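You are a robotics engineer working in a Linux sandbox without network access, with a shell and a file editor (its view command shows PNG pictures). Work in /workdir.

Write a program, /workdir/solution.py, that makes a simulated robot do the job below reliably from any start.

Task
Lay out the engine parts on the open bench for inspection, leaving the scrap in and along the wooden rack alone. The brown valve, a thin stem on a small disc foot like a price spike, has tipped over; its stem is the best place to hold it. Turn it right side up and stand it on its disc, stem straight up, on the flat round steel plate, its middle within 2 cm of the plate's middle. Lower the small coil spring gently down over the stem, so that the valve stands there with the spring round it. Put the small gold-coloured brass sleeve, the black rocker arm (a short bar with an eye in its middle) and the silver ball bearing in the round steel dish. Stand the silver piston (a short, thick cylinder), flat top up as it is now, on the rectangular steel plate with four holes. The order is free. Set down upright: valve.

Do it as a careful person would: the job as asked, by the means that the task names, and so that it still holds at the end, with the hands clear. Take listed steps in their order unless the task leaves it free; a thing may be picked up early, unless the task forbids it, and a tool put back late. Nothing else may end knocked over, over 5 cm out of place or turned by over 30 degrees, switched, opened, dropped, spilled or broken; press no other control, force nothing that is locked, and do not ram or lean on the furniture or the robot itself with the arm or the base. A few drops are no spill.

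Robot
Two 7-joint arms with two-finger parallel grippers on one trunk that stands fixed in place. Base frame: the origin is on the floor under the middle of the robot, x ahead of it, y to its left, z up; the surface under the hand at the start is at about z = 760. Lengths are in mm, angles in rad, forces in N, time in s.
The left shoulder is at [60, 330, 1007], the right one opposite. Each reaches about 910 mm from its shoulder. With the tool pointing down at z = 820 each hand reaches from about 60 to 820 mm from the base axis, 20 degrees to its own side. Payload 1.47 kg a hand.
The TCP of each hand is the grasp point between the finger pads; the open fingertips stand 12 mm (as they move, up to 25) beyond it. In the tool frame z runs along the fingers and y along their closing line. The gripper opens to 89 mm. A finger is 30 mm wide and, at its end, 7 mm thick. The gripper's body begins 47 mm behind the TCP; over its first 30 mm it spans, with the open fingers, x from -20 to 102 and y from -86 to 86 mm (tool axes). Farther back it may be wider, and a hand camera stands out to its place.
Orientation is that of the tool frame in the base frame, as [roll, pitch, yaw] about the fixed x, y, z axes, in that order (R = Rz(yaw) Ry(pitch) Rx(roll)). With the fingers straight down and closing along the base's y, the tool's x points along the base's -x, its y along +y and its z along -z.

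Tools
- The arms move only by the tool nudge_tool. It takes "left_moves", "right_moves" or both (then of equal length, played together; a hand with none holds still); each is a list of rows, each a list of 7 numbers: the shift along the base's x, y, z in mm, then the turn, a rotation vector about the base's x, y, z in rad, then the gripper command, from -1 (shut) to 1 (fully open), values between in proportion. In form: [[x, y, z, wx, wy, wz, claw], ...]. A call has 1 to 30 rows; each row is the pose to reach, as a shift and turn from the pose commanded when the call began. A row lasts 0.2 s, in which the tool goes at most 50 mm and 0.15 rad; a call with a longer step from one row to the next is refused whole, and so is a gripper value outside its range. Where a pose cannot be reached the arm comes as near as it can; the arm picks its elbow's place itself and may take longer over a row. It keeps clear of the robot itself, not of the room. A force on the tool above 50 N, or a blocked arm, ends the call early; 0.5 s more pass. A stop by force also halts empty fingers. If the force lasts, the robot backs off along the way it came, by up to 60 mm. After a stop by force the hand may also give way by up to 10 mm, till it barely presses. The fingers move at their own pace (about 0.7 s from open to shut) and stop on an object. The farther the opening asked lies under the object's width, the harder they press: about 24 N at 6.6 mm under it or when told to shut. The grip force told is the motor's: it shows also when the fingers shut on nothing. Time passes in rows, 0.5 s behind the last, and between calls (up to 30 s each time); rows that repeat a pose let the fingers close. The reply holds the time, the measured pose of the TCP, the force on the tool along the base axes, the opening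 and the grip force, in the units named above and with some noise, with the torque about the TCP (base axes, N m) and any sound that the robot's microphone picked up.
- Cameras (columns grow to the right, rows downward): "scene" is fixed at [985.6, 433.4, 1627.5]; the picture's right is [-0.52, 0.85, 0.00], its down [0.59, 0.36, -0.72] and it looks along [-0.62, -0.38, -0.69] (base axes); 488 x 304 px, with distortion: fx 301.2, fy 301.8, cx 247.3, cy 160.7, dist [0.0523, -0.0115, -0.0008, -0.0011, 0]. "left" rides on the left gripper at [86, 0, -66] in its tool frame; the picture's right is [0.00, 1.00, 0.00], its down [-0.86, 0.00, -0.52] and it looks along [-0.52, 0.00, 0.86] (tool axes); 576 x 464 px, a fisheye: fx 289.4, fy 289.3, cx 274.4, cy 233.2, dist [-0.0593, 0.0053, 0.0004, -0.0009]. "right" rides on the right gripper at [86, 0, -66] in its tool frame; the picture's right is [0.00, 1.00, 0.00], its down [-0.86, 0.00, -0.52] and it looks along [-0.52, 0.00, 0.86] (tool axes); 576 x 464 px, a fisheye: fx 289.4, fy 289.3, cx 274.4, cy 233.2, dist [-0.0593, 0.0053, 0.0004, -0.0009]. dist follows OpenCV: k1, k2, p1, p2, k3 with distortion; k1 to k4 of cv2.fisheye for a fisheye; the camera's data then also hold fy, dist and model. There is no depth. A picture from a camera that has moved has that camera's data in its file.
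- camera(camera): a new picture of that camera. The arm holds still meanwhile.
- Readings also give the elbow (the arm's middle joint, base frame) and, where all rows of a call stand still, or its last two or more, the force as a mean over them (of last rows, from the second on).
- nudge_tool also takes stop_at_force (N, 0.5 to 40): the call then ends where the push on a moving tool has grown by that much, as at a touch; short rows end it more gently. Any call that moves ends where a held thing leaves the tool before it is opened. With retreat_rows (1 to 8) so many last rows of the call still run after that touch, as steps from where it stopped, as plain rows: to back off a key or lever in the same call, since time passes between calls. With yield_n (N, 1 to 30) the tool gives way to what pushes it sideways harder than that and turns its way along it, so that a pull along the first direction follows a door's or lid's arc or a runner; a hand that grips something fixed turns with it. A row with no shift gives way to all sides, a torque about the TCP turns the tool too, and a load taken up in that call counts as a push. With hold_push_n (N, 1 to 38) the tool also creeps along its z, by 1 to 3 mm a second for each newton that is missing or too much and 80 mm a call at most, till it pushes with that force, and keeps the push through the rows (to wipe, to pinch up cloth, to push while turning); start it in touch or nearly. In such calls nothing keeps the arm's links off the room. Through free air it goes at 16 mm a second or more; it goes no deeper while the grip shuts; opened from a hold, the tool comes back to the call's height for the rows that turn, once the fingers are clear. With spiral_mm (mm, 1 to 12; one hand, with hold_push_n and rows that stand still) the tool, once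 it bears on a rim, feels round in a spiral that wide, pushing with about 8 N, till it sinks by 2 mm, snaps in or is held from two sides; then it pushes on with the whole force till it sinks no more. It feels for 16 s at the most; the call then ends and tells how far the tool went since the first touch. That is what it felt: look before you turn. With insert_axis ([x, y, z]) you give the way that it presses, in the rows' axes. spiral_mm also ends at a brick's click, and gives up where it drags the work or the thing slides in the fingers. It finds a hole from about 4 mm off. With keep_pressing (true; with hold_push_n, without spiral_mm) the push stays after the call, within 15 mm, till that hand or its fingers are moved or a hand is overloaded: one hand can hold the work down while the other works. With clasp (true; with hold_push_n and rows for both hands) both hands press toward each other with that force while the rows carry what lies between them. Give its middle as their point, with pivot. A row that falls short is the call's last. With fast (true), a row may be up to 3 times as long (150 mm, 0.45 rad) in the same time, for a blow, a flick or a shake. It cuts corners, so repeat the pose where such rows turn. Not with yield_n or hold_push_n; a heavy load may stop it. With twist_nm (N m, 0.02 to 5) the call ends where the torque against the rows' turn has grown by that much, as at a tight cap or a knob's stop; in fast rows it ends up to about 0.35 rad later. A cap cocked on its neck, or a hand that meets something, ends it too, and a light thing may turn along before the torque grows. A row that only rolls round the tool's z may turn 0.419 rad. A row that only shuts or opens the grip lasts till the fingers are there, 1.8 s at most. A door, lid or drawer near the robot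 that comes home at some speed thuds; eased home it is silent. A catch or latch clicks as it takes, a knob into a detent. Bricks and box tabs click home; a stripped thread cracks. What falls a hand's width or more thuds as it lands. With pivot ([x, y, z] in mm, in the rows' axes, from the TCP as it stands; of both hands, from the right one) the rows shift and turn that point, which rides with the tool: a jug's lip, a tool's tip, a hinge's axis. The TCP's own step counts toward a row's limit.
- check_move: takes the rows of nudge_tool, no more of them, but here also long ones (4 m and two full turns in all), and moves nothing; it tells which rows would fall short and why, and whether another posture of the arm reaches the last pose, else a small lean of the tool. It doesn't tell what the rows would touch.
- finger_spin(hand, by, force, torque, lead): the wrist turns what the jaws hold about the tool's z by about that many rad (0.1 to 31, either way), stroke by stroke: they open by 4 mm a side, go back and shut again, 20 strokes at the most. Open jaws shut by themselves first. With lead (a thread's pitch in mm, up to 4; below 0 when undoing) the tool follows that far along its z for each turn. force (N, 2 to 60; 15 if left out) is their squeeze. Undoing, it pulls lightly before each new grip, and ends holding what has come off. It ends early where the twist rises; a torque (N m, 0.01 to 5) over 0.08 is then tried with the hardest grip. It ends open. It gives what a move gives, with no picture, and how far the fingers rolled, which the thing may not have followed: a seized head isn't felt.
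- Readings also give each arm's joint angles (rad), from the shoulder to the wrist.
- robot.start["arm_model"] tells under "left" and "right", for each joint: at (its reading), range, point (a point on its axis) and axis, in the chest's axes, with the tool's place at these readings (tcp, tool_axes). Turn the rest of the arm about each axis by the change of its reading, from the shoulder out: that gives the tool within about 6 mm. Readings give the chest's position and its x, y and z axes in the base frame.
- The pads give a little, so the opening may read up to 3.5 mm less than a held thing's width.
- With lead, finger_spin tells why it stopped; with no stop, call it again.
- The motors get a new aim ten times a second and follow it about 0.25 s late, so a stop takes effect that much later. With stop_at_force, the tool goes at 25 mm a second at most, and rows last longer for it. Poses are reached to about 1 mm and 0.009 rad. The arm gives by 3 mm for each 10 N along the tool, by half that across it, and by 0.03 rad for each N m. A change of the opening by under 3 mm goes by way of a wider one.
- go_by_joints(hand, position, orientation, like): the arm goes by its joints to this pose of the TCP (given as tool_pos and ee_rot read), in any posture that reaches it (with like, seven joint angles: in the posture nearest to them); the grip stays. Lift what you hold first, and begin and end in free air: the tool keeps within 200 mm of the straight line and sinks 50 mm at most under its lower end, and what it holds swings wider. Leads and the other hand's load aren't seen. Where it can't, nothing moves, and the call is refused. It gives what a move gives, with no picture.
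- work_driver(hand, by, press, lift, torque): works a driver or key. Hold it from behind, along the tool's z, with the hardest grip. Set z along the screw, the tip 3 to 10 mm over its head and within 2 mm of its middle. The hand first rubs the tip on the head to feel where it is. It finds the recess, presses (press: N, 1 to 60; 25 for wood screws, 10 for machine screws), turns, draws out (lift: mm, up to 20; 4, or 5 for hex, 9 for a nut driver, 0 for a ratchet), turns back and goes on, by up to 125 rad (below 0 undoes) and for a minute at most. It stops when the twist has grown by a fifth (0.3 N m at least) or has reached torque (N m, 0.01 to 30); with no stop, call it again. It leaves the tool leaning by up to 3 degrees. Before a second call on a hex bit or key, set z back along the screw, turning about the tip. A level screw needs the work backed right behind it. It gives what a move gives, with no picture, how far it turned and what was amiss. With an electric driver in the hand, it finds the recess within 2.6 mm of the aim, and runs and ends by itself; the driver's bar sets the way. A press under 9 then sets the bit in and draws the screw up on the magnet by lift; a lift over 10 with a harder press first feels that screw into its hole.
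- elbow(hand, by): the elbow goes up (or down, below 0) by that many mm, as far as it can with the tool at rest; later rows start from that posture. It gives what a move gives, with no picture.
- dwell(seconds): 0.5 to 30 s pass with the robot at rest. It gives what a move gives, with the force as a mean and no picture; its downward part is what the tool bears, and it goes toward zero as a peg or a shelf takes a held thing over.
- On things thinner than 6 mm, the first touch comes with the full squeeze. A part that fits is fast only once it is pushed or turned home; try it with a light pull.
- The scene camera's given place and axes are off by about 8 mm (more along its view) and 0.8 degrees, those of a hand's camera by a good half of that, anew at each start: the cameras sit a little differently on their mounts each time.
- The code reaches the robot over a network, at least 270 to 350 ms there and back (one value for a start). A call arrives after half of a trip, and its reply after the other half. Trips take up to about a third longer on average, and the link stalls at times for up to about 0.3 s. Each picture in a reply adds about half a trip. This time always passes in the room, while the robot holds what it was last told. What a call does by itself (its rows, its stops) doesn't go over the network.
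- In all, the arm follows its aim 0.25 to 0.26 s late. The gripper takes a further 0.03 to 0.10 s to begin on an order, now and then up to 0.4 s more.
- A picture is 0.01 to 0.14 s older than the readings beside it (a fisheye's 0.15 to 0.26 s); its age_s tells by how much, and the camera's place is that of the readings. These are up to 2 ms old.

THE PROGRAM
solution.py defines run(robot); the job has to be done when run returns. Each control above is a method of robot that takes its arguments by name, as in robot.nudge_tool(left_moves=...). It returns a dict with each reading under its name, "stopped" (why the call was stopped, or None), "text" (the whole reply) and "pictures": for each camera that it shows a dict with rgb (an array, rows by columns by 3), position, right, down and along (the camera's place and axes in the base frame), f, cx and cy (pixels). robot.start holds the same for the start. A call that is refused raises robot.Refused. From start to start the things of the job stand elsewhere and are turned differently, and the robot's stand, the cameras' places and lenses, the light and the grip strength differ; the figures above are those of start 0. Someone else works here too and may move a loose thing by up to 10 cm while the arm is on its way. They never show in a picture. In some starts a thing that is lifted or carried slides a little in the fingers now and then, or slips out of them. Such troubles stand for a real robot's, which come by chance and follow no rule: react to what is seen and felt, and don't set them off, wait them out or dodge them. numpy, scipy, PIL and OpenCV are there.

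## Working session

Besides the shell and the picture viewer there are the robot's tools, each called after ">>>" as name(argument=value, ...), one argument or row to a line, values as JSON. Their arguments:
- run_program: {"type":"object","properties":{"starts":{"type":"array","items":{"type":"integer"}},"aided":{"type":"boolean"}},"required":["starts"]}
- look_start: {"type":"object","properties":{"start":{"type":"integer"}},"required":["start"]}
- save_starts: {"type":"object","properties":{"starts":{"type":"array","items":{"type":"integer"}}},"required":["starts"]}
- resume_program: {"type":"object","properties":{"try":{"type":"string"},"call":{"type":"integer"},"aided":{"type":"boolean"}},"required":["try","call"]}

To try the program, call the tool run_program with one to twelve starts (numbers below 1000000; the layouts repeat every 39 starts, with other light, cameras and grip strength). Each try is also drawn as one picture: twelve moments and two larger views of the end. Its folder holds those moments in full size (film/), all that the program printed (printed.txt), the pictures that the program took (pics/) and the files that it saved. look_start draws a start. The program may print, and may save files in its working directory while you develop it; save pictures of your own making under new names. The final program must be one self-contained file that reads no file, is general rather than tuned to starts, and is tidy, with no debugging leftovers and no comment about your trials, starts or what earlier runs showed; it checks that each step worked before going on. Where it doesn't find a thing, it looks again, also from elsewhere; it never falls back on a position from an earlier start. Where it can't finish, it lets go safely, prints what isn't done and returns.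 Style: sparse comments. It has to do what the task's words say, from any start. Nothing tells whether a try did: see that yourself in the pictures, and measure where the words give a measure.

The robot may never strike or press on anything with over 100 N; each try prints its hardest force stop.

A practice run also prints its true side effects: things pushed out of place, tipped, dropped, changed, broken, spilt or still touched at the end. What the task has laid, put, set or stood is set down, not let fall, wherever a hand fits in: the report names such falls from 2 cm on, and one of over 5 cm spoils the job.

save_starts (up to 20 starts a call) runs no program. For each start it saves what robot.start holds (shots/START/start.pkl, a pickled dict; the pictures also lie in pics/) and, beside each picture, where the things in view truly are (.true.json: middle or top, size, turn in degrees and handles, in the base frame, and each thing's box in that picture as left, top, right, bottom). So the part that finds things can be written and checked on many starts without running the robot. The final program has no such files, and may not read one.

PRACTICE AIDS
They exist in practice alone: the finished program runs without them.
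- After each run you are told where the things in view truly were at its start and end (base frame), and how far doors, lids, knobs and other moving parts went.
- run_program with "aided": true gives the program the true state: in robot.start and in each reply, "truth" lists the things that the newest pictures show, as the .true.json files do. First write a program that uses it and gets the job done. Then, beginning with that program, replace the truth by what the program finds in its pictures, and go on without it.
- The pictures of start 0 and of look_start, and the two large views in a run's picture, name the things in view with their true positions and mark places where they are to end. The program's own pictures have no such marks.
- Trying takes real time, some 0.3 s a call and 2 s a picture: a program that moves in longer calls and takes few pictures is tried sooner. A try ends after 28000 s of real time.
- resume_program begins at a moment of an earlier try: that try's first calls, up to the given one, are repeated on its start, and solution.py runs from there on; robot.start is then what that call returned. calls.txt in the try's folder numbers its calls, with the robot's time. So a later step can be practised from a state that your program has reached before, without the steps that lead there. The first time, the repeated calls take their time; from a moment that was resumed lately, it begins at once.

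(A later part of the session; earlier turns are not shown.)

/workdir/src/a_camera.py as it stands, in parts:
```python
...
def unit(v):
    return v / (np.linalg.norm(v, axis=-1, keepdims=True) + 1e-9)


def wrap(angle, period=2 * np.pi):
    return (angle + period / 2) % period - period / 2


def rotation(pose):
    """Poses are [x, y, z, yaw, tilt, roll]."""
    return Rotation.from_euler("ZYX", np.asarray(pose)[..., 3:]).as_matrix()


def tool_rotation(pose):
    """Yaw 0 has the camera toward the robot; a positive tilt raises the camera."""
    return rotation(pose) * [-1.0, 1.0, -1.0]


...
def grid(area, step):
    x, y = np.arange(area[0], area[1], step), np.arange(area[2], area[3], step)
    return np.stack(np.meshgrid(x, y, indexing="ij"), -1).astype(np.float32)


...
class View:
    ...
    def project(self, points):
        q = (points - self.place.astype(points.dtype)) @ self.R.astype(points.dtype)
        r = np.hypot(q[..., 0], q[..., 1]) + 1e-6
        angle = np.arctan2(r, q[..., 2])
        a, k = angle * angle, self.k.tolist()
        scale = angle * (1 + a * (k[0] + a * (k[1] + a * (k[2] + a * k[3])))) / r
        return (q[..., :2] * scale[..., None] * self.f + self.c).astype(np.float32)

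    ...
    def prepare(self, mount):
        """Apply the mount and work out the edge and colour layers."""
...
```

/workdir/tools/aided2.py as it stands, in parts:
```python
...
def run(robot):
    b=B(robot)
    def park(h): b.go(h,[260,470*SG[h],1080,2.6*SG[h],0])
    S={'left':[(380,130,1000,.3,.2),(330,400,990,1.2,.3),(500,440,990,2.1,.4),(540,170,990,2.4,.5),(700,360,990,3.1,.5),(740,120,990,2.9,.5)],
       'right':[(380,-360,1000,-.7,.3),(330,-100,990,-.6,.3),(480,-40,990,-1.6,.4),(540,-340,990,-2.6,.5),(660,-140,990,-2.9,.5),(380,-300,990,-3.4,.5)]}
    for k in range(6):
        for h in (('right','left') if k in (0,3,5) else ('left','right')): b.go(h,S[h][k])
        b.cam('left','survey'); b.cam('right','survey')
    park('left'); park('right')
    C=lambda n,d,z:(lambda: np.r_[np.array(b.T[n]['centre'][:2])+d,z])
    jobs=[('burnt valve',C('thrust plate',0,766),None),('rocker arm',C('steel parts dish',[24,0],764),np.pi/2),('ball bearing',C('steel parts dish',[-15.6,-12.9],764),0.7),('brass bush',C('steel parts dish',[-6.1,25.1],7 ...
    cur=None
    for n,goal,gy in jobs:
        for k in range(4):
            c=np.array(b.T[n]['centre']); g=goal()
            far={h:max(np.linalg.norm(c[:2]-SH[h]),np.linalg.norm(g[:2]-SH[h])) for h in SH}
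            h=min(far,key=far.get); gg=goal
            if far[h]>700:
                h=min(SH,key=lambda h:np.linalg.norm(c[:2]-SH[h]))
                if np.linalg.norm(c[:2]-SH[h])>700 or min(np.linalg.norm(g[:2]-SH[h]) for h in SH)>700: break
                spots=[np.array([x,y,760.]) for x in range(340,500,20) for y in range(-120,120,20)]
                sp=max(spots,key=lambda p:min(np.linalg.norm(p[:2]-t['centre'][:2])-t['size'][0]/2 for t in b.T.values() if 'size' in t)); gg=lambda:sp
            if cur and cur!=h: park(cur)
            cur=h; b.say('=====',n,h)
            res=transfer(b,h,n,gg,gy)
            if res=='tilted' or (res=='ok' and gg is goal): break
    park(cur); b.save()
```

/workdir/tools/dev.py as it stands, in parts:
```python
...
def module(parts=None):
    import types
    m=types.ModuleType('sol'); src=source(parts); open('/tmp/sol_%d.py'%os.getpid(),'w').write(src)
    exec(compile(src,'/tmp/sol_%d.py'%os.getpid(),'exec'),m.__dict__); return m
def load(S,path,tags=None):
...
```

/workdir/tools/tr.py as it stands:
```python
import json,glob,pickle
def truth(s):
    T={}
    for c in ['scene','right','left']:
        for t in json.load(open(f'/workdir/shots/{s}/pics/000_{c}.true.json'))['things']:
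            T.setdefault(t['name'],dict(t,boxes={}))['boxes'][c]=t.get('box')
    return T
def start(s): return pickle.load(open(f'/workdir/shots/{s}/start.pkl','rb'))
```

View /workdir/view/s.png

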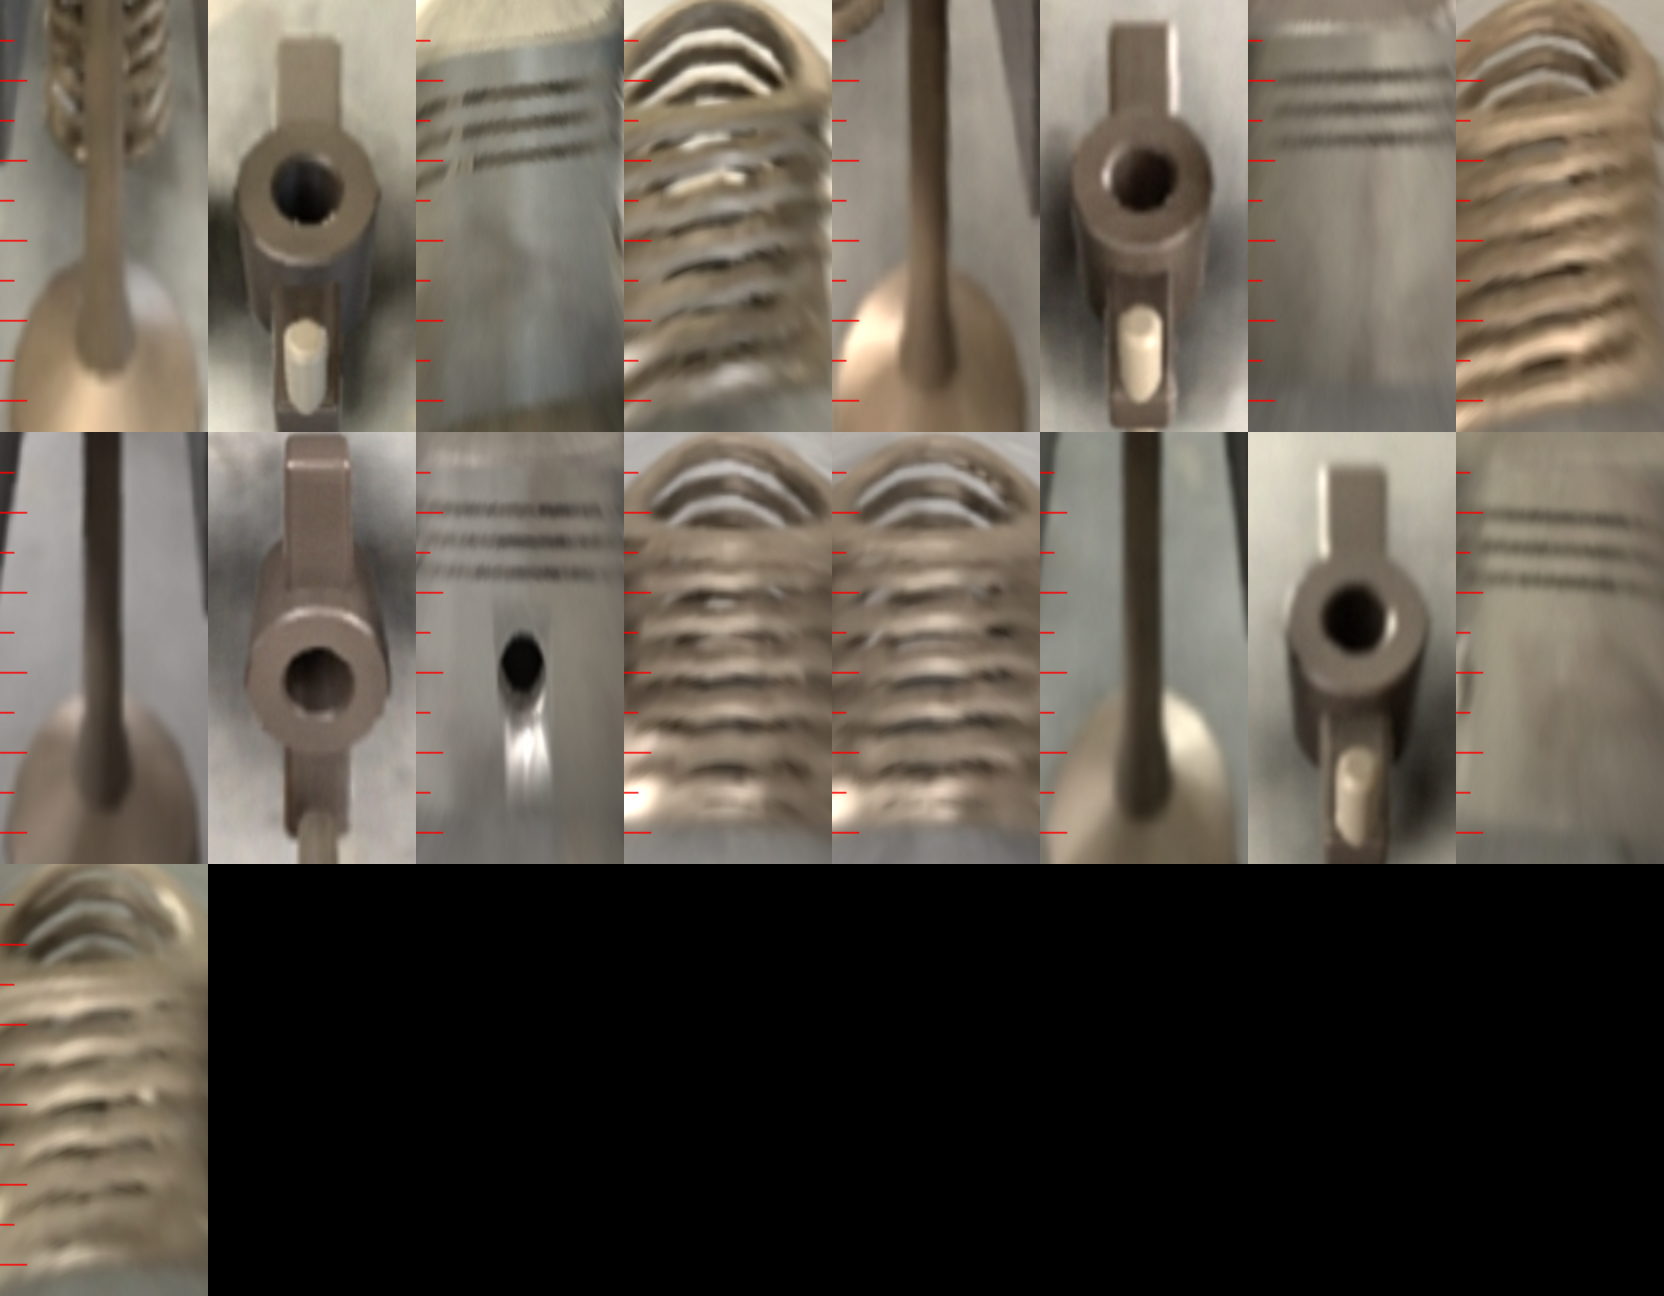

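```bash
cd /workdir && cat > src/c_parts.py <<'EOF'
def circle(count):
    angle = (np.arange(count) + 0.5) * 2 * np.pi / count
    return np.c_[np.cos(angle), np.sin(angle), np.zeros(count)]


def edge_rows(points, tangents, first, second, convex, weight):
    """Edge samples: point, tangent, the normals of both faces, whether they meet convexly, weight."""
    columns = [np.broadcast_to(part, points.shape) for part in (points, tangents, first, second)]
    return np.c_[np.hstack(columns), np.full(len(points), float(convex)), np.full(len(points), weight)]


def lathe(profile, count, centre=(0, 0, 0)):
    """Rings of a turned part; the profile's (radius, height, weight) run out along the foot, up, and back in."""
    profile, out, rows = np.array(profile, float), circle(count), []
    steps = unit(np.diff(profile[:, :2], axis=0))
    for (radius, height, weight), a, b in zip(profile[1:-1], steps, steps[1:]):
        if weight:
            rows.append(edge_rows(radius * out + height * UP + centre, np.cross(UP, out), a[1] * out - a[0] * UP,
                                  b[1] * out - b[0] * UP, a[0] * b[1] - a[1] * b[0] >= 0, weight / count))
    return np.vstack(rows)


def straight(start, end, first, second, weight, count):
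    points = np.linspace(start, end, count)
    return edge_rows(points, unit(points[-1] - points[0]), first, second, True, weight / count)


def surface(radius, heights, count):
    return np.vstack([np.c_[radius * circle(count) + height * UP, circle(count)] for height in heights])


def flat_ring(radius, height, count):
    return np.c_[radius * circle(count) + height * UP, np.tile(UP, (count, 1))]


class Part:
    """A part's looks and bulk, given above its foot and kept about its middle."""

    def __init__(self, height, radius, edges, rests, sure, outline=None, skin=None, tone=(0, 0, 0), bulk=None):
        middle = height / 2 * UP
        self.height, self.radius, self.rests, self.sure = height, radius, rests, sure
        self.edges = np.vstack(edges).astype(np.float32)
        self.edges[:, :3] -= middle
        side, low, high, weight = outline or (radius, 0, height, 0)
        self.side, self.side_weight = side, weight / 16
        self.side_heights = np.linspace(low, high, 8) - height / 2
        self.skin = np.vstack(skin or [flat_ring(radius, height, 1)]).astype(np.float32)
        self.skin[:, :3] -= middle
        self.tone = np.float32(tone)
        self.bulk = np.vstack(bulk or [cylinder(radius, 0, height)]) - middle


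def cylinder(radius, low, high):
    cells = grid((-radius, radius, -radius, radius), 5).reshape(-1, 2)
    lid = np.c_[cells, np.zeros(len(cells))][np.linalg.norm(cells, axis=1) < radius - 2]
    wall = radius * circle(max(4, int(radius * 2.2)))
    return np.vstack([lid + low * UP, lid + high * UP] + [wall + z * UP for z in np.linspace(low, high, int((high - low) / 4) + 2)])


def block(half_length, half_width, low, high):
    x, y = (np.linspace(-half, half, int(half / 2.5) + 2) for half in (half_length, half_width))
    return np.array([(a, b, z) for a in x for b in y for z in (low, high)])


def make_parts():
    """Each rest is (tilt, height of the middle, number of distinct yaws to try, their period)."""
    x, y, quarter = np.eye(3)[0], np.eye(3)[1], np.pi / 2
    sump, rocker = [], [lathe([(0, 0, 0), (10.8, 0, 0.3), (10.8, 18, 0.7), (4.7, 18, 0.5), (4.7, 0, 0)], 20)]
    for s in (-1, 1):
        sump += [straight((-41, 40 * s, 7.5), (41, 40 * s, 7.5), UP, s * y, 1, 20),
                 straight((50 * s, -31, 7.5), (50 * s, 31, 7.5), UP, s * x, 1, 16)]
        rocker.append(straight((30 * s, -3, 12), (30 * s, 3, 12), UP, s * x, 0.15, 3))
        for t in (-1, 1):
            sump.append(lathe([(9, 8, 0), (3, 8, 0.3), (3, 0, 0)], 6, (40 * s, 30 * t, 0)))
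            rocker += [straight((13 * s, 5 * t, z), (28 * s, 5 * t, z), n * UP, t * y, 0.3, 5) for z, n in ((12, 1), (3, -1))]
    bar = [np.c_[[(a, 0, 12) for a in (-27, -16, -13, 13, 16, 27)], np.tile(UP, (6, 1))], flat_ring(7.5, 18, 8)]
    grooves = [(26, z, 0.25) for z in (31, 33, 35, 37, 39, 41)]
    coils = [(11.3, z, 0.2) for z in np.arange(3, 34, 3.7)]
    return {
        "dish": Part(26, 62, [lathe([(0, 0, 0), (50, 0, 0), (61.5, 25.5, 1), (60, 25.5, 0), (48.6, 2, 1), (0, 2, 0)], 64)],
                     [(0, 13, 1, 0)], 0.27,
                     bulk=[cylinder(48, 0, 4)] + [(48.5 + (z - 4) * 0.55) * circle(110) + z * UP for z in (7, 11, 16, 21, 26)]),
        "sump plate": Part(8, 64, sump, [(0, 4, 24, np.pi)], 0.27, bulk=[block(50, 40, 0, 8)]),
        "round plate": Part(6, 39.5, [lathe([(0, 0, 0), (39.4, 0, 0.3), (39.2, 5.6, 1), (0, 5.6, 0)], 64)], [(0, 3, 1, 0)], 0.27),
        "piston": Part(45, 26, [lathe([(0, 38, 0), (22, 38, 0), (22, 0, 0.8), (26, 0, 0.8)] + grooves + [(25.8, 45, 1.3), (0, 45, 0)], 32)],
                       [(0, 22.5, 1, 0), (quarter, 26, 24, 2 * np.pi), (np.pi, 22.5, 1, 0)], 0.27, (26, 3, 42, 0.8)),
        "bearing": Part(12, 21, [lathe([(0, 0, 0), (21, 0, 0.5), (20.7, 12, 1), (16.8, 12, 1), (11.3, 12, 1), (8.3, 12, 1), (8.3, 0, 0)], 28)],
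                        [(0, 6, 1, 0)], 0.4),
        "sleeve": Part(20, 10.8, [lathe([(7, 9, 0), (7, 0, 0.7), (10.8, 0, 1), (10.8, 20, 1), (7, 20, 0.7), (7, 11, 0)], 24)],
                       [(0, 10, 1, 0), (quarter, 10.8, 8, np.pi)], 0.6, (10.8, 2, 18, 0.7),
                       [flat_ring(9, 20, 8), surface(9.5, (5, 10, 15), 8)], (0, 0, 0.6)),
        "rocker": Part(18, 31, rocker, [(0, 9, 16, np.pi)], 0.55, (10.8, 3, 16, 0.2), bar, (0.4, 0.2, 0),
                       [cylinder(10.8, 0, 18), block(30, 5, 3, 13)] + [block(2, 2, 21, 22) + 22 * s * x for s in (-1, 1)]),
        "valve": Part(70, 12.2, [lathe([(0, 0, 0), (12.2, 0, 0.5), (12.2, 2, 0.6), (3, 6, 0), (2.5, 70, 0.15), (0, 70, 0)], 24)],
                      [(0, 35, 1, 0), (quarter + 0.14, 7.3, 36, 2 * np.pi)], 0.5, (2.5, 12, 67, 2),
                      [flat_ring(8, 3, 6), surface(0.3, np.linspace(12, 66, 7), 4)], (0.15, 0.3, 0),
                      [cylinder(12.2, 0, 4), cylinder(2.5, 4, 70)]),
        "spring": Part(36, 11.5, [lathe([(8.4, 9, 0), (8.4, 0, 0.5), (11.3, 0, 0.7)] + coils + [(11.3, 36, 0.7), (8.4, 36, 0.5), (8.4, 27, 0)], 20)],
                       [(0, 18, 1, 0), (quarter, 11.5, 12, np.pi)], 0.4, (11.5, 3, 33, 0.5),
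                       [flat_ring(10, 36, 8), surface(10, (6, 14, 22, 30), 6)], (0, 0.2, -0.1)),
    }


PARTS = make_parts()
EOF
cat > src/d_find.py <<'EOF'
def features(part, eyes):
    """Edge points, tangents and weights as seen from these eyes, all in the part's own frame."""
    rows, eyes = part.edges, eyes.astype(np.float32)
    ray = unit(eyes[:, None] - rows[:, :3])
    first, second = (ray * rows[:, 6:9]).sum(-1) > 0.03, (ray * rows[:, 9:12]).sum(-1) > 0.03
    weights = rows[:, 13] * np.where(rows[:, 12] > 0, first | second, first & second)
    away = np.linalg.norm(eyes[:, :2], axis=1)[:, None] + 1e-3
    toward, lean = eyes * [1, 1, 0] / away, np.minimum(part.side / away, 1)
    across = np.cross(UP, toward) * np.sqrt(1 - lean ** 2)
    outline = np.concatenate([(part.side * (lean * toward + s * across))[:, None] + part.side_heights[:, None] * UP for s in (-1, 1)], 1)
    points = np.concatenate([np.broadcast_to(rows[:, :3], ray.shape), outline], 1).astype(np.float32)
    tangents = np.r_[rows[:, 3:6], np.tile(UP, (16, 1))].astype(np.float32)
    weights = np.c_[weights, np.tile(part.side_weight * (lean < 1), 16)]
    lengthwise = (unit(eyes[:, None] - points) * tangents).sum(-1)
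    skin = (unit(eyes[:, None] - part.skin[:, :3]) * part.skin[:, 3:]).sum(-1) > 0.2
    return points, tangents, weights * np.sqrt(np.maximum(1 - lengthwise ** 2, 0)), skin


def agreement(field, way):
    """How well the edges in the field run along this way in the picture."""
    u, v = way[..., 0], way[..., 1]
    return (field[..., 0] * (v * v - u * u) - 2 * field[..., 1] * u * v) / (u * u + v * v + 1e-9)


def match(part, poses, views, soft=False, held=False):
    """How well the part at each of these poses explains the views; about 0 for bare bench."""
    turn = rotation(poses).transpose(0, 2, 1).astype(np.float32)
    place = poses[:, None, :3].astype(np.float32)
    total, mass = 0.0, 1e-6
    for view in views:
        eyes = np.einsum("nij,nj->ni", turn, view.place - poses[:, :3])
        points, tangents, weights, skin = features(part, eyes)
        cover = view.fingers if held else view.blocked

        def look(points):
            pixels = view.project(points)
            return pixels, cv2.remap(cover, pixels, None, cv2.INTER_NEAREST) > np.linalg.norm(points - view.place, axis=-1) - 4

        points = points @ turn + place
        pixels, clear = look(points)
        fit = agreement(cv2.remap(view.edges[soft], pixels, None, cv2.INTER_LINEAR), view.project(points + tangents @ turn) - pixels)
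        shown, whole = (weights * clear).sum(1), weights.sum(1)
        score = (weights * clear * fit).sum(1) / (0.85 * shown + 0.15 * whole)
        if part.tone.any():
            pixels, clear = look(part.skin[:, :3] @ turn + place)
            tone = cv2.remap(view.tones, pixels, None, cv2.INTER_LINEAR) @ part.tone
            score += (tone * skin * clear).sum(1) / ((skin * clear).sum(1) + 0.5)
        weight = shown / whole * (100 / np.linalg.norm(eyes, axis=1)) ** 2
        total, mass = total + weight * score, mass + weight
    return total / mass


def best_views(views, point, count):
    """The nearest views that have the point in plain sight."""
    def shows(view):
        u, v = np.round(view.project(point)).astype(int)
        return 0 <= v < view.valid.shape[0] and 0 <= u < view.valid.shape[1] and view.valid[v, u]

    return sorted(filter(shows, views), key=lambda view: np.linalg.norm(view.place - point))[:count]


def refine(part, pose, views, spread, rounds=7, count=40, held=False, stiffness=0.01):
    """Search round a pose with a shrinking cloud; gives the best pose and its match."""
    random, start, spread = np.random.default_rng(0), np.array(pose, float), np.array(spread, float)
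    pose = start
    for n in range(rounds):
        noise = random.normal(size=(count // 2, 6)) * spread * 0.66 ** n
        trials = np.vstack([pose, pose + noise, pose - noise])
        strain = (((trials - start) / (spread + 1e-6))[:, 2:] ** 2).sum(1)
        scores = match(part, trials, views, n < 2, held) - stiffness * np.sqrt(strain + 0.1)
        pose = trials[np.argsort(-scores)[:3]].T @ [0.5, 0.3, 0.2]
    return pose, float(match(part, pose[None], views, False, held)[0])


class Overhead:
    """The views merged as seen from above, one layer for each height over the bench."""
    STEP, RISE, MARGIN = 2.5, 5.0, 32

    def __init__(self, views, area):
        self.views, self.cells, self.layers = views, grid(area, self.STEP), {}
        points = np.dstack([self.cells, np.full(self.cells.shape[:2], BENCH + 10, np.float32)])
        self.bases = []
        for view in views:
            pixels = view.project(points)
            ways = [view.project(points + np.float32(way)) - pixels for way in ((1, 0, 0), (0, 1, 0), (1, 1, 0), (1, -1, 0))]
            fits = [np.dstack([agreement(np.float32(field), way) for field in ((1, 0), (0, 1))]) for way in ways]
            distance = np.linalg.norm(points - view.place, axis=-1)
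            weight = (300 / distance) ** 2 * ((view.place[2] - BENCH) / distance) ** 2
            self.bases.append(((fits[0] - fits[1]) / 2, (fits[2] - fits[3]) / 2, weight.astype(np.float32)))

    def layer(self, level):
        if level not in self.layers:
            points = np.dstack([self.cells, np.full(self.cells.shape[:2], BENCH + level * self.RISE, np.float32)])
            total, mass = 0.0, 0.08
            for view, (square, slanted, weight) in zip(self.views, self.bases):
                pixels = view.project(points)
                field, tones = (cv2.remap(image, pixels, None, cv2.INTER_LINEAR) for image in (view.edges[1], view.tones))
                weight = weight * (cv2.remap(view.blocked, pixels, None, cv2.INTER_NEAREST) > 9e3)
                ways = [field[..., 0] * base[..., 0] + field[..., 1] * base[..., 1] for base in (square, slanted)]
                total, mass = total + np.stack(ways + list(tones.transpose(2, 0, 1))) * weight, mass + weight
            self.layers[level] = np.pad(total / mass, [(0, 0)] + [(self.MARGIN, self.MARGIN)] * 2)
        return self.layers[level]

    def response(self, part, pose):
        turn = rotation(pose)
        points, tangents, weights, skin = features(part, (1e4 * UP @ turn)[None])
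        u, v = unit((tangents @ turn.T)[:, :2]).T
        shares, skin = weights[0] / weights.sum(), part.skin[skin[0], :3]
        terms = [(points[0], channel, shares * factor) for channel, factor in enumerate((u * u - v * v, 2 * u * v))]
        terms += [(skin, 2 + channel, np.full(len(skin), factor / max(len(skin), 1))) for channel, factor in enumerate(part.tone)]
        total = np.zeros(self.cells.shape[:2], np.float32)
        for where, channel, factors in terms:
            where = np.round((where @ turn.T + (pose[2] - BENCH) * UP) / [self.STEP, self.STEP, self.RISE]).astype(int)
            for (i, j, level), factor in zip(where + [self.MARGIN, self.MARGIN, 0], factors):
                if abs(factor) > 1e-3:
                    total += np.float32(factor) * self.layer(level)[channel, i:i + total.shape[0], j:j + total.shape[1]]
        return total

    def candidates(self, part, rest, count):
        tilt, height, yaws, period = rest
        poses = [np.array([0, 0, BENCH + height, period * n / yaws, tilt, 0]) for n in range(yaws)]
        responses = np.array([self.response(part, pose) for pose in poses])
        best = responses.max(0)
        peaks = np.argwhere((best == cv2.dilate(best, np.ones((7, 7)))) & (best > 0.03))
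        peaks = peaks[np.argsort(-best[tuple(peaks.T)])[:count]]
        return [np.r_[self.cells[i, j], poses[responses[:, i, j].argmax()][2:]] for i, j in peaks]


def looseness(part, pose, shift, rise, lean):
    """The spread of a search: round things have no yaw while they stand, and no roll while they lie."""
    lying = abs(np.cos(pose[4])) < 0.7
    return [shift, shift, rise, 0.04 * shift * (lying or part.rests[0][2] > 1), lean, 0 if lying else lean]


def sightings(part, overhead, count=6):
    """Places where the part may be, as (match, pose), the best first."""
    found = []
    for rest in part.rests:
        for pose in overhead.candidates(part, rest, count):
            views = best_views(overhead.views, pose[:3], 5)
            if views:
                pose, score = refine(part, pose, views, looseness(part, pose, 2.5, 3, 0), 5, 24)
                found.append((score, pose))
    return sorted(found, key=lambda entry: -entry[0])
EOF
cat > tools/e1.py <<'EOF'
import sys; sys.path.insert(0,'/workdir/tools')
from dev import *
import tr
S=module('abcd'); C=pickle.load(open('mounts2.pkl','rb'))
NM={'dish':'steel parts dish','sump plate':'sump plate','round plate':'thrust plate','piston':'piston','bearing':'ball bearing','sleeve':'brass bush','rocker':'rocker arm','valve':'burnt valve','spring':'valve spring'}
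def one(f):
    s=int(f.split('start')[1].split('/')[0]); V=load(S,f,lambda t:t=='survey'); t0=time.time()
    for v in V: v.prepare(C[f][v.hand])
    O=S.Overhead(V,S.AREA); T=tr.truth(s%39); out={}
    for n,p in S.PARTS.items(): out[n]=(S.sightings(p,O),np.array(T[NM[n]]['centre']) if NM[n] in T else np.array(V[-1].truth[NM[n]]['centre']),V[-1].truth[NM[n]]['tilt'])
    return s,out,time.time()-t0
if __name__=='__main__':
    from multiprocessing import Pool
    cv2.setNumThreads(1)
    fs=list(C) if len(sys.argv)<2 else [f for f in C if f.split('start')[1].split('/')[0] in sys.argv[1:]]
    with Pool(2) as P: R=P.map(one,fs)
    pickle.dump(R,open('/tmp/e1.pkl','wb')); print('time',np.mean([r[2] for r in R]))
    for n in S.PARTS:
        good=[];bad=[];err=[];alt=[]
        for s,out,_ in R:
            F,c,tilt=out[n]; near=lambda p:np.linalg.norm(p[:2]-c[:2])<7
            g=[(sc,p) for sc,p in F if near(p) and abs(np.degrees(p[4])-tilt)<30]; b=[(sc,p) for sc,p in F if np.linalg.norm(p[:2]-c[:2])>30]
            a=[(sc,p) for sc,p in F if np.linalg.norm(p[:2]-c[:2])<=30 and not(near(p) and abs(np.degrees(p[4])-tilt)<30)]
            good.append(g[0][0] if g else 0); bad.append(b[0][0] if b else 0); alt.append(a[0][0] if a else 0)
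            if g: err.append(g[0][1][:3]-c)
            if good[-1]-max(bad[-1],alt[-1])<0.08: print('   ',n,s,c,'good %.2f'%good[-1],[('%.2f'%q[0][0],np.round(q[0][1][[0,1,2,4]],1).tolist()) for q in (b,a) if q])
        err=np.array(err); good,bad,alt=map(np.array,(good,bad,alt))
        print('%-11s good %.2f/%.2f bad %.2f/%.2f alt %.2f/%.2f margin %.2f'%(n,good.min(),np.median(good),np.median(bad),bad.max(),np.median(alt),alt.max(),(good-bad).min()),'err',np.round(err.mean(0),1),np.round(err.std(0),1),np.round(abs(err).max(0),1))
EOF
export OMP_NUM_THREADS=1 OPENBLAS_NUM_THREADS=1; time python3 tools/e1.py 0 16
```

```text
time 17.791510462760925
dish        good 0.56/0.56 bad 0.25/0.25 alt 0.00/0.00 margin 0.31 err [-0.1  0.3 -0.9] [0.3 0.1 0.1] [0.4 0.5 1. ]
sump plate  good 0.52/0.59 bad 0.28/0.28 alt 0.00/0.00 margin 0.25 err [ 0.4 -0.4 -0.1] [0.  0.4 0.2] [0.4 0.8 0.3]
    round plate 0 [318. 129. 763.] good 0.52 [('0.45', [739.1, -259.4, 762.5, 0.0])]
    round plate 16 [390.   9. 763.] good 0.49 [('0.45', [739.5, -259.9, 761.6, 0.0])]
round plate good 0.49/0.50 bad 0.45/0.45 alt 0.00/0.00 margin 0.04 err [ 1.2 -0.4 -0.2] [0.5 0.1 0. ] [1.7 0.5 0.2]
    piston 0 [591. 147. 782.] good 0.35 [('0.36', [729.3, -248.9, 781.0, 3.1]), ('0.33', [591.8, 145.5, 780.3, 3.1])]
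    piston 16 [464. 216. 782.] good 0.41 [('0.35', [728.7, -249.7, 780.5, 3.1]), ('0.36', [464.5, 216.6, 782.0, 3.1])]
piston      good 0.35/0.38 bad 0.35/0.36 alt 0.34/0.36 margin -0.01 err [ 0.5 -0.8  0.6] [0.1 0.8 0.2] [0.6 1.5 0.8]
    bearing 0 [ 498. -341.  766.] good 0.66 [('0.66', [818.1, 539.3, 764.2, 0.0])]
bearing     good 0.66/0.68 bad 0.63/0.66 alt 0.00/0.00 margin 0.00 err [ 0.  -0.3 -1.3] [0.  0.1 0.3] [0.  0.3 1.6]
sleeve      good 0.93/0.94 bad 0.54/0.55 alt 0.77/0.79 margin 0.38 err [ 0.6 -0.3 -0.7] [0.3 0.2 0.1] [1.  0.6 0.8]
    rocker 0 [300. 411. 771.] good 0.75 [('0.72', [720.9, 426.4, 769.6, 0.0])]
    rocker 16 [350. 529. 771.] good 0.77 [('0.73', [727.5, 433.4, 770.6, 0.0])]
rocker      good 0.75/0.76 bad 0.72/0.73 alt 0.00/0.00 margin 0.03 err [ 0.9 -0.3 -4.1] [0.6 1.1 0.3] [1.5 1.3 4.4]
    valve 0 [407. -20. 795.] good 0.00 [('0.93', [734.9, 444.5, 768.0, 1.7])]
    valve 16 [438.  25. 771.] good 0.00 [('0.89', [687.4, 408.4, 773.7, 1.7])]/workdir/tools/e1.py:28: RuntimeWarning: Mean of empty slice.
  print('%-11s good %.2f/%.2f bad %.2f/%.2f alt %.2f/%.2f margin %.2f'%(n,good.min(),np.median(good),np.median(bad),bad.max(),np.median(alt),alt.max(),(good-bad).min()),'err',np.round(err.mean(0),1),np.round(err.std(0),1),np.round(abs(err).max(0),1))
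numpy/_core/_methods.py:144: RuntimeWarning: invalid value encountered in scalar divide
  ret = ret.dtype.type(ret / rcount)
numpy/_core/_methods.py:222: RuntimeWarning: Degrees of freedom <= 0 for slice
  ret = _var(a, axis=axis, dtype=dtype, out=out, ddof=ddof,
numpy/_core/_methods.py:180: RuntimeWarning: invalid value encountered in divide
  arrmean = um.true_divide(arrmean, div, out=arrmean,
numpy/_core/_methods.py:214: RuntimeWarning: invalid value encountered in scalar divide
  ret = ret.dtype.type(ret / rcount)
Traceback (most recent call last):
  File "/workdir/tools/e1.py", line 28, in <module>
    print('%-11s good %.2f/%.2f bad %.2f/%.2f alt %.2f/%.2f margin %.2f'%(n,good.min(),np.median(good),np.median(bad),bad.max(),np.median(alt),alt.max(),(good-bad).min()),'err',np.round(err.mean(0),1),np.round(err.std(0),1),np.round(abs(err).max(0),1))
                                                                                                                                                                                                                                         ~~~~~~~~~~~~^^^
ValueError: zero-size array to reduction operation maximum which has no identity

real	0m20.548s
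user	0m35.496s
sys	0m1.126s
```

```bash
cd /workdir && cat > src/e_arm.py <<'EOF'
class Trouble(Exception):
    """A step did not go as planned."""


class Slipped(Trouble):
    pass


class Arm:
    def __init__(self, robot, hand):
        self.robot, self.hand, self.side = robot, hand, 1 if hand == "left" else -1
        self.reading = start = robot.start
        model, chest = start["arm_model"][hand], np.array(start["chest axes"], float)
        self.points = np.array(model["point"]) @ chest + start["chest position"]
        self.axes = unit(np.array(model["axis"]) @ chest)
        self.zero, self.limits = np.array(model["at"]), np.array(model["range"])
        self.rest = self.measured()
        self.shoulder = self.points[0]
        self.facing = wrap(np.arctan2(self.axes[1, 1], self.axes[1, 0]) - np.pi / 2 - self.zero[0])
        self.aim, self.claw, self.load = self.measured(), 1.0, None
        turn = Rotation.from_matrix(self.aim[1] * [-1.0, 1.0, -1.0]).as_euler("ZYX")
        self.pose = self.unwound(np.r_[self.aim[0], turn])

    def measured(self):
        return (np.array(self.reading[self.hand + "_tool_pos"], float),
                Rotation.from_euler("xyz", self.reading[self.hand + "_ee_rot"]).as_matrix())

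    @property
    def opening(self):
        return self.reading[self.hand + "_opening"]

    def bearing(self, point):
        return np.arctan2(point[1] - self.shoulder[1], point[0] - self.shoulder[0])

    def unwound(self, pose):
        """The same pose, with the yaw that lies within the wrist's range."""
        middle = self.bearing(pose) + self.side * np.pi
        return np.r_[pose[:3], middle + wrap(pose[3] - middle), pose[4:]]

    def forward(self, joints):
        turn, shift, points, axes = np.eye(3), np.zeros(3), [], []
        for point, axis, angle in zip(self.points, self.axes, joints - self.zero):
            points.append(turn @ point + shift)
            axes.append(turn @ axis)
            step = cv2.Rodrigues(axis * angle)[0]
            turn, shift = turn @ step, shift + turn @ (point - step @ point)
        return turn @ self.rest[0] + shift, turn @ self.rest[1], np.array(points), np.array(axes)

    def posture(self, pose):
        """Elbow-up joint angles for a pose, or None where it is not comfortably in reach."""
        pose = self.unwound(pose)
        bearing, target = self.bearing(pose), tool_rotation(pose)
        joints = np.array([bearing - self.facing, 0.2, 0, 1.5, 0, 1.3, wrap(bearing - pose[3] + np.pi)])
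        for _ in range(40):
            place, turn, points, axes = self.forward(joints)
            error = np.r_[(pose[:3] - place) / 300, Rotation.from_matrix(target @ turn.T).as_rotvec()]
            if np.abs(error).max() < 0.002:
                inside = np.minimum(joints - self.limits[:, 0], self.limits[:, 1] - joints).min() > 0.15
                bent = np.linalg.norm(points[4] - self.shoulder) < 638 and joints[5] > 0.25
                return joints if inside and bent and points[4, 2] > BENCH + 125 else None
            slopes = np.c_[np.cross(axes, place - points) / 300, axes].T * [1, 1, 0, 1, 1, 1, 1]
            step = slopes.T @ np.linalg.solve(slopes @ slopes.T + 0.002 * np.eye(6), error)
            joints = joints + step * min(1, 0.4 / np.abs(step).max())
        return None

    def path(self, stops, step):
        poses = [self.pose]
        for stop in stops:
            stop = np.array(stop, float)
            change = stop - poses[-1]
            count = int(max(1, np.ceil(np.linalg.norm(change[:3]) / step), np.ceil(np.linalg.norm(change[3:]) / 0.125)))
            poses += list(np.linspace(poses[-1], stop, count + 1)[1:])
        return np.array(poses[1:])

    def rows(self, poses):
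        turns = Rotation.from_matrix(tool_rotation(poses) @ self.aim[1].T).as_rotvec()
        return np.c_[poses[:, :3] - self.aim[0], turns, np.full(len(poses), self.claw)].tolist()

    def move(self, *stops, step=40.0, opening=None, guard=None):
        """Straight through these poses; gives False where a touch ended it."""
        if opening is not None:
            self.claw = float(np.clip(opening / 44.5 - 1, -1, 1))
        poses = self.path(stops, step)
        for part in np.array_split(poses, int(np.ceil(len(poses) / 22))):
            options = {self.hand + "_moves": self.rows(np.vstack([part, part[-1]]))}
            if guard:
                options["stop_at_force"] = guard
            self.reading = self.robot.nudge_tool(**options)
            stopped = self.reading["stopped"] or ""
            place, turn = self.measured()
            strayed = np.linalg.norm(place - part[-1, :3]) > 8 or angle_between(turn, tool_rotation(part[-1])) > 0.06
            if stopped or strayed:
                self.halted(np.vstack([self.pose, part]))
            else:
                self.arrived(part[-1])
            if "left the tool" in stopped or (self.load and self.opening < self.load.least):
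                raise Slipped("it slipped out of the fingers")
            if stopped and guard and "as was asked" in stopped:
                return False
            if stopped or strayed:
                raise Trouble("the %s arm was held up" % self.hand)
        return True

    def arrived(self, pose):
        """Rows count from the commanded pose, which the measured one follows with some play."""
        place, turn = self.measured()
        self.pose, wanted = np.array(pose, float), tool_rotation(pose)
        play = Rotation.from_matrix(turn @ wanted.T).as_rotvec()
        self.aim = pose[:3] + 0.3 * (place - pose[:3]), cv2.Rodrigues(0.3 * play)[0] @ wanted

    def halted(self, poses):
        self.aim = place, turn = self.measured()
        misses = [np.linalg.norm(pose[:3] - place) + 300 * angle_between(turn, tool_rotation(pose)) for pose in poses]
        self.pose = np.r_[place, poses[np.argmin(misses)][3:]]

    def shifted(self, shift):
        return self.pose + np.r_[shift, 0, 0, 0]

    def swing(self, pose):
        """Go by the joints, high over the bench; this also puts the elbow back up."""
        pose, posture = self.unwound(pose), self.posture(pose)
        if posture is None:
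            raise Trouble("out of the %s arm's reach" % self.hand)
        try:
            self.reading = self.robot.go_by_joints(
                hand=self.hand, position=pose[:3].tolist(), like=posture.tolist(),
                orientation=Rotation.from_matrix(tool_rotation(pose)).as_euler("xyz").tolist())
        except self.robot.Refused:
            self.move(pose)
            return
        if self.reading["stopped"] or np.linalg.norm(self.measured()[0] - pose[:3]) > 12:
            self.halted(np.linspace(self.pose, pose, 60))
            raise Trouble("the %s arm was held up" % self.hand)
        self.arrived(pose)


def angle_between(first, second):
    return float(np.arccos(np.clip((np.trace(first @ second.T) - 1) / 2, -1, 1)))
EOF
cat > tools/t10.py <<'EOF'
import sys; sys.path.insert(0,'/workdir/tools')
from dev import *
import tr, types
S=module('ae')
r=types.SimpleNamespace(start=tr.start(0)); print([k for k in r.start])
for h in ('left','right'):
    A=S.Arm(r,h); print(h,A.facing,A.pose,A.zero,A.posture(A.pose))
    t=time.time()
    for p in [(400,0,790,2.6,0),(600,100,790,0,0),(680,180,800,3,0),(824,252,800,3.04,0.45),(824,252,800,3.04,0.3),(400,0,810,1.57,1.4),(400,0,810,-1.57,1.4),(400,0,810,3.14,1.4),(400,0,810,0,1.4),(260,470,1080,2.6,0)]:
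        q=A.posture(np.r_[p,0.]); print(p,None if q is None else np.round(q,2), None if q is None else np.round(A.forward(q)[2][4]))
    print((time.time()-t)/10)
A=S.Arm(r,'left')
for tilt in (0,0.2,0.35,1.22,1.4):
  print('tilt',tilt)
  for d in (250,350,450,550,620,680,720,760,790):
    print(d,''.join('#' if A.posture(np.array([60+d*np.cos(-.6),330+d*np.sin(-.6),800,-.6+y,tilt,0])) is not None else '.' for y in np.arange(0,6.28,0.1)))
EOF
python3 tools/t10.py
```

```text
['stopped', 'text', 't', 'left_tool_pos', 'left_ee_rot', 'left_wrist_force', 'left_ft_torque', 'left_opening', 'left_grip_force', 'left_joint angles', 'left_elbow', 'right_tool_pos', 'right_ee_rot', 'right_wrist_force', 'right_ft_torque', 'right_opening', 'right_grip_force', 'right_joint angles', 'right_elbow', 'chest position', 'chest axes', 'pictures', 'arm_model']
left -1.7770352196895367 [2.5310000e+02 1.9640000e+02 1.2488000e+03 5.9265359e-04 0.0000000e+00
 5.9265359e-04] [ 0.88837 -0.59708 -0.13561  1.7174  -0.0843   2.01586 -2.40192] None
(400, 0, 790, 2.6, 0) [ 0.77  0.3   0.    2.23 -0.    0.62  0.23] [ 345.   53. 1037.]
(600, 100, 790, 0, 0) None None
(680, 180, 800, 3, 0) [ 0.24  0.75  0.    1.44 -0.    0.95  0.1 ] [ 606.  198. 1047.]
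(824, 252, 800, 3.04, 0.45) [ 0.1   0.97  0.    1.24 -0.    0.48  0.  ] [649. 270. 989.]
(824, 252, 800, 3.04, 0.3) [ 0.1   1.07  0.    0.97 -0.    0.8  -0.  ] [ 679.  267. 1013.]
(400, 0, 810, 1.57, 1.4) None None
(400, 0, 810, -1.57, 1.4) None None
(400, 0, 810, 3.14, 1.4) None None
(400, 0, 810, 0, 1.4) None None
(260, 470, 1080, 2.6, 0) None None
0.007515263557434082
right -0.00021009708293684426 [ 3.8670000e+02 -6.2500000e+01  1.1822000e+03 -4.0734641e-04
  0.0000000e+00  5.9265359e-04] [ 0.62291 -0.11641  0.05742  1.54601  0.00663  1.71182 -2.46039] [ 6.86773594e-01 -1.16292612e-01  0.00000000e+00  1.54616354e+00
 -1.07580946e-04  1.71170852e+00 -2.45450547e+00]
(400, 0, 790, 2.6, 0) [0.77 0.3  0.   2.23 0.   0.62 1.31] [ 345.  -53. 1037.]
(600, 100, 790, 0, 0) [ 0.67  0.99  0.    1.05 -0.    1.1  -2.47] [ 540.   53. 1037.]
(680, 180, 800, 3, 0) None None
(824, 252, 800, 3.04, 0.45) None None
(824, 252, 800, 3.04, 0.3) None None
(400, 0, 810, 1.57, 1.4) None None
(400, 0, 810, -1.57, 1.4) None None
(400, 0, 810, 3.14, 1.4) None None
(400, 0, 810, 0, 1.4) None None
(260, 470, 1080, 2.6, 0) None None
0.015437722206115723
tilt 0
250 ..............#.#.####.######################..................
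350 .............################################..................
450 .............################################..................
550 .............################################..................
620 .............################################..................
680 .............################################..................
720 ...............................................................
760 ...............................................................
790 ...............................................................
tilt 0.2
250 .............#####.............................................
350 .............#################....###########..................
450 .............################################..................
550 .............################################..................
620 .............################################..................
680 .............################################..................
720 ..................###########################..................
760 ..............................####.............................
790 ...............................................................
tilt 0.35
250 .............######............................................
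350 .............#############............#######..................
450 .............#############...........########..................
550 .............################......##########..................
620 .............################################..................
680 .............################################..................
720 ..................###########################..................
760 .......................##################......................
790 .............................######............................
tilt 1.22
250 ...............................................................
350 .............########......................##..................
450 .............############..............######..................
550 .............#############..........#########..................
620 ...............###########.........##########..................
680 .................##########.......###########..................
720 ...................########.......###########..................
760 ....................########......#########....................
790 ......................######......########.....................
tilt 1.4
250 ...............................................................
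350 .............#####.............................................
450 .............#########...................####..................
550 .............###########..............#######..................
620 ...............##########...........#########..................
680 ..................########.........##########..................
720 ...................#######.........#########...................
760 .....................######........########....................
790 ......................#####........######......................
```

```bash
cd /workdir && python3 - <<'EOF'
s=open('src/e_arm.py').read()
s=s.replace("""        self.facing = wrap(np.arctan2(self.axes[1, 1], self.axes[1, 0]) - np.pi / 2 - self.zero[0])
""","")
s=s.replace("""        joints = np.array([bearing - self.facing, 0.2, 0, 1.5, 0, 1.3, wrap(bearing - pose[3] + np.pi)])
""","""        sense = np.sign(self.axes[0, 2])
        joints = np.array([sense * bearing, 0.2, 0, 1.5, 0, 1.3, wrap(sense * (bearing - pose[3]) + np.pi)])
""")
open('src/e_arm.py','w').write(s)
EOF
sed -i 's/A.facing,//' tools/t10.py && python3 tools/t10.py | sed -n '2,13p;25,100p'
```

```text
left [2.5310000e+02 1.9640000e+02 1.2488000e+03 5.9265359e-04 0.0000000e+00
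 5.9265359e-04] [ 0.88837 -0.59708 -0.13561  1.7174  -0.0843   2.01586 -2.40192] [ 6.04789269e-01 -5.86877616e-01  0.00000000e+00  1.71958430e+00
 -5.52845558e-05  2.00903266e+00 -2.53681103e+00]
(400, 0, 790, 2.6, 0) [ 0.77  0.3   0.    2.22 -0.    0.62  0.23] [ 346.   53. 1037.]
(600, 100, 790, 0, 0) [ 0.4   0.6   0.    1.73  0.    0.8  -2.74] [ 529.  130. 1037.]
(680, 180, 800, 3, 0) [ 0.24  0.75  0.    1.44 -0.    0.94  0.1 ] [ 606.  198. 1047.]
(824, 252, 800, 3.04, 0.45) [ 0.1   0.96  0.    1.24 -0.    0.48  0.  ] [649. 270. 989.]
(824, 252, 800, 3.04, 0.3) [ 0.1   1.07  0.    0.98 -0.    0.79 -0.  ] [ 679.  267. 1013.]
(400, 0, 810, 1.57, 1.4) None None
(400, 0, 810, -1.57, 1.4) None None
(400, 0, 810, 3.14, 1.4) None None
(400, 0, 810, 0, 1.4) None None
(400, 0, 810, -1.57, 1.4) None None
(400, 0, 810, 3.14, 1.4) None None
(400, 0, 810, 0, 1.4) None None
(260, 470, 1080, 2.6, 0) None None
0.017551445960998537
tilt 0
250 .................############################################..
350 ...##########################################################..
450 ...##########################################################..
550 ...##########################################################..
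620 ...##########################################################..
680 ...##########################################################..
720 ...............................................................
760 ...............................................................
790 ...............................................................
tilt 0.2
250 ....##############............................##############...
350 ....##########################....##########################...
450 ....########################################################...
550 ...#########################################################...
620 ...##########################################################..
680 .........##############################################........
720 ..................############################.................
760 ..............................####.............................
790 ...............................................................
tilt 0.35
250 .....##############..........................##############....
350 .....#####################............#####################....
450 ....######################...........#######################...
550 ....#########################......#########################...
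620 ...#########################################################...
680 .............######################################............
720 ..................############################.................
760 .......................##################......................
790 .............................######............................
tilt 1.22
250 ...............................................................
350 .......##############......................##############......
450 .....####################..............####################....
550 ............################........################...........
620 ...............##############......##############..............
680 .................#############....#############................
720 ...................###########....###########..................
760 ....................##########....#########....................
790 ......................########...#########.....................
tilt 1.4
250 ...............................................................
350 .......###########............................###########......
450 .......###############...................###############.......
550 .............#############............#############............
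620 ...............############.........############...............
680 ..................###########......###########.................
720 ...................##########......#########...................
760 .....................#########....#########....................
790 .......................#######....#######......................
```

```bash
cd /workdir && cat > tools/t11.py <<'EOF'
import sys; sys.path.insert(0,'/workdir/tools')
from dev import *
import tr, types
S=module('ae')
r=types.SimpleNamespace(start=tr.start(0)); A=S.Arm(r,'left'); print(A.limits.T)
f=A.forward; log=[]
def g(q): log.append(q); return f(q)
A.forward=g
for p in [(260,470,1080,2.6,0,0),(60+250*np.cos(-.6),330+250*np.sin(-.6),800,-.6+1,0,0)]:
    log.clear(); print(A.posture(np.array(p))); print(np.round(log[::2],2))
import pickle
for s in range(39): 
    st=tr.start(s); print(s,st['left_tool_pos'],st['right_tool_pos'],np.round(st['chest position']),end=' | ') if s%4==0 else 0
EOF
python3 tools/t11.py
```

```text
[[-3.05433 -2.02458 -3.05433 -0.05236 -3.05433 -1.65806 -3.05433]
 [ 3.05433  2.05949  3.05433  3.15905  3.05433  3.10669  3.05433]]
[-6.10025324e-01 -8.03014713e-01  0.00000000e+00  2.37119131e+00
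  1.36965252e-04  1.57285122e+00 -1.15215856e+00]
[[-0.61  0.2   0.    1.5   0.    1.3  -1.15]
 [-0.61 -0.51  0.    2.28  0.    1.33 -1.15]
 [-0.61 -0.8   0.    2.37  0.    1.57 -1.15]]
None
[[ 0.6   0.2   0.    1.5   0.    1.3  -2.14]
 [ 0.6  -0.2   0.    2.3   0.    0.96 -2.14]
 [ 0.6  -0.48  0.    3.03  0.    0.59 -2.14]]
0 [253.1, 196.4, 1248.8] [386.7, -62.5, 1182.2] [  -0.    0. 1007.] | 4 [355.2, 164.8, 1209.5] [365.8, -140.4, 1217.6] [   0.   -0. 1007.] | 8 [331.5, 208.6, 1223.4] [311.1, -75.8, 1257.7] [  -0.   -0. 1007.] | 12 [346.8, 181.8, 1271.7] [358.1, -158.5, 1186.2] [  -0.    0. 1007.] | 16 [356.7, 161.5, 1212.0] [306.6, -92.6, 1275.8] [   0.    0. 1007.] | 20 [357.1, 161.0, 1249.9] [306.7, -92.5, 1285.5] [  -0.   -0. 1007.] | 24 [370.3, 127.1, 1219.7] [342.4, -189.9, 1254.9] [   0.    0. 1007.] | 28 [369.3, 131.0, 1244.9] [361.7, -150.3, 1206.4] [  -0.    0. 1007.] | 32 [302.4, 105.5, 1276.3] [366.1, -139.6, 1234.0] [   0.    0. 1007.] | 36 [369.5, 129.5, 1183.2] [361.7, -149.6, 1257.7] [   0.    0. 1007.] | 
```

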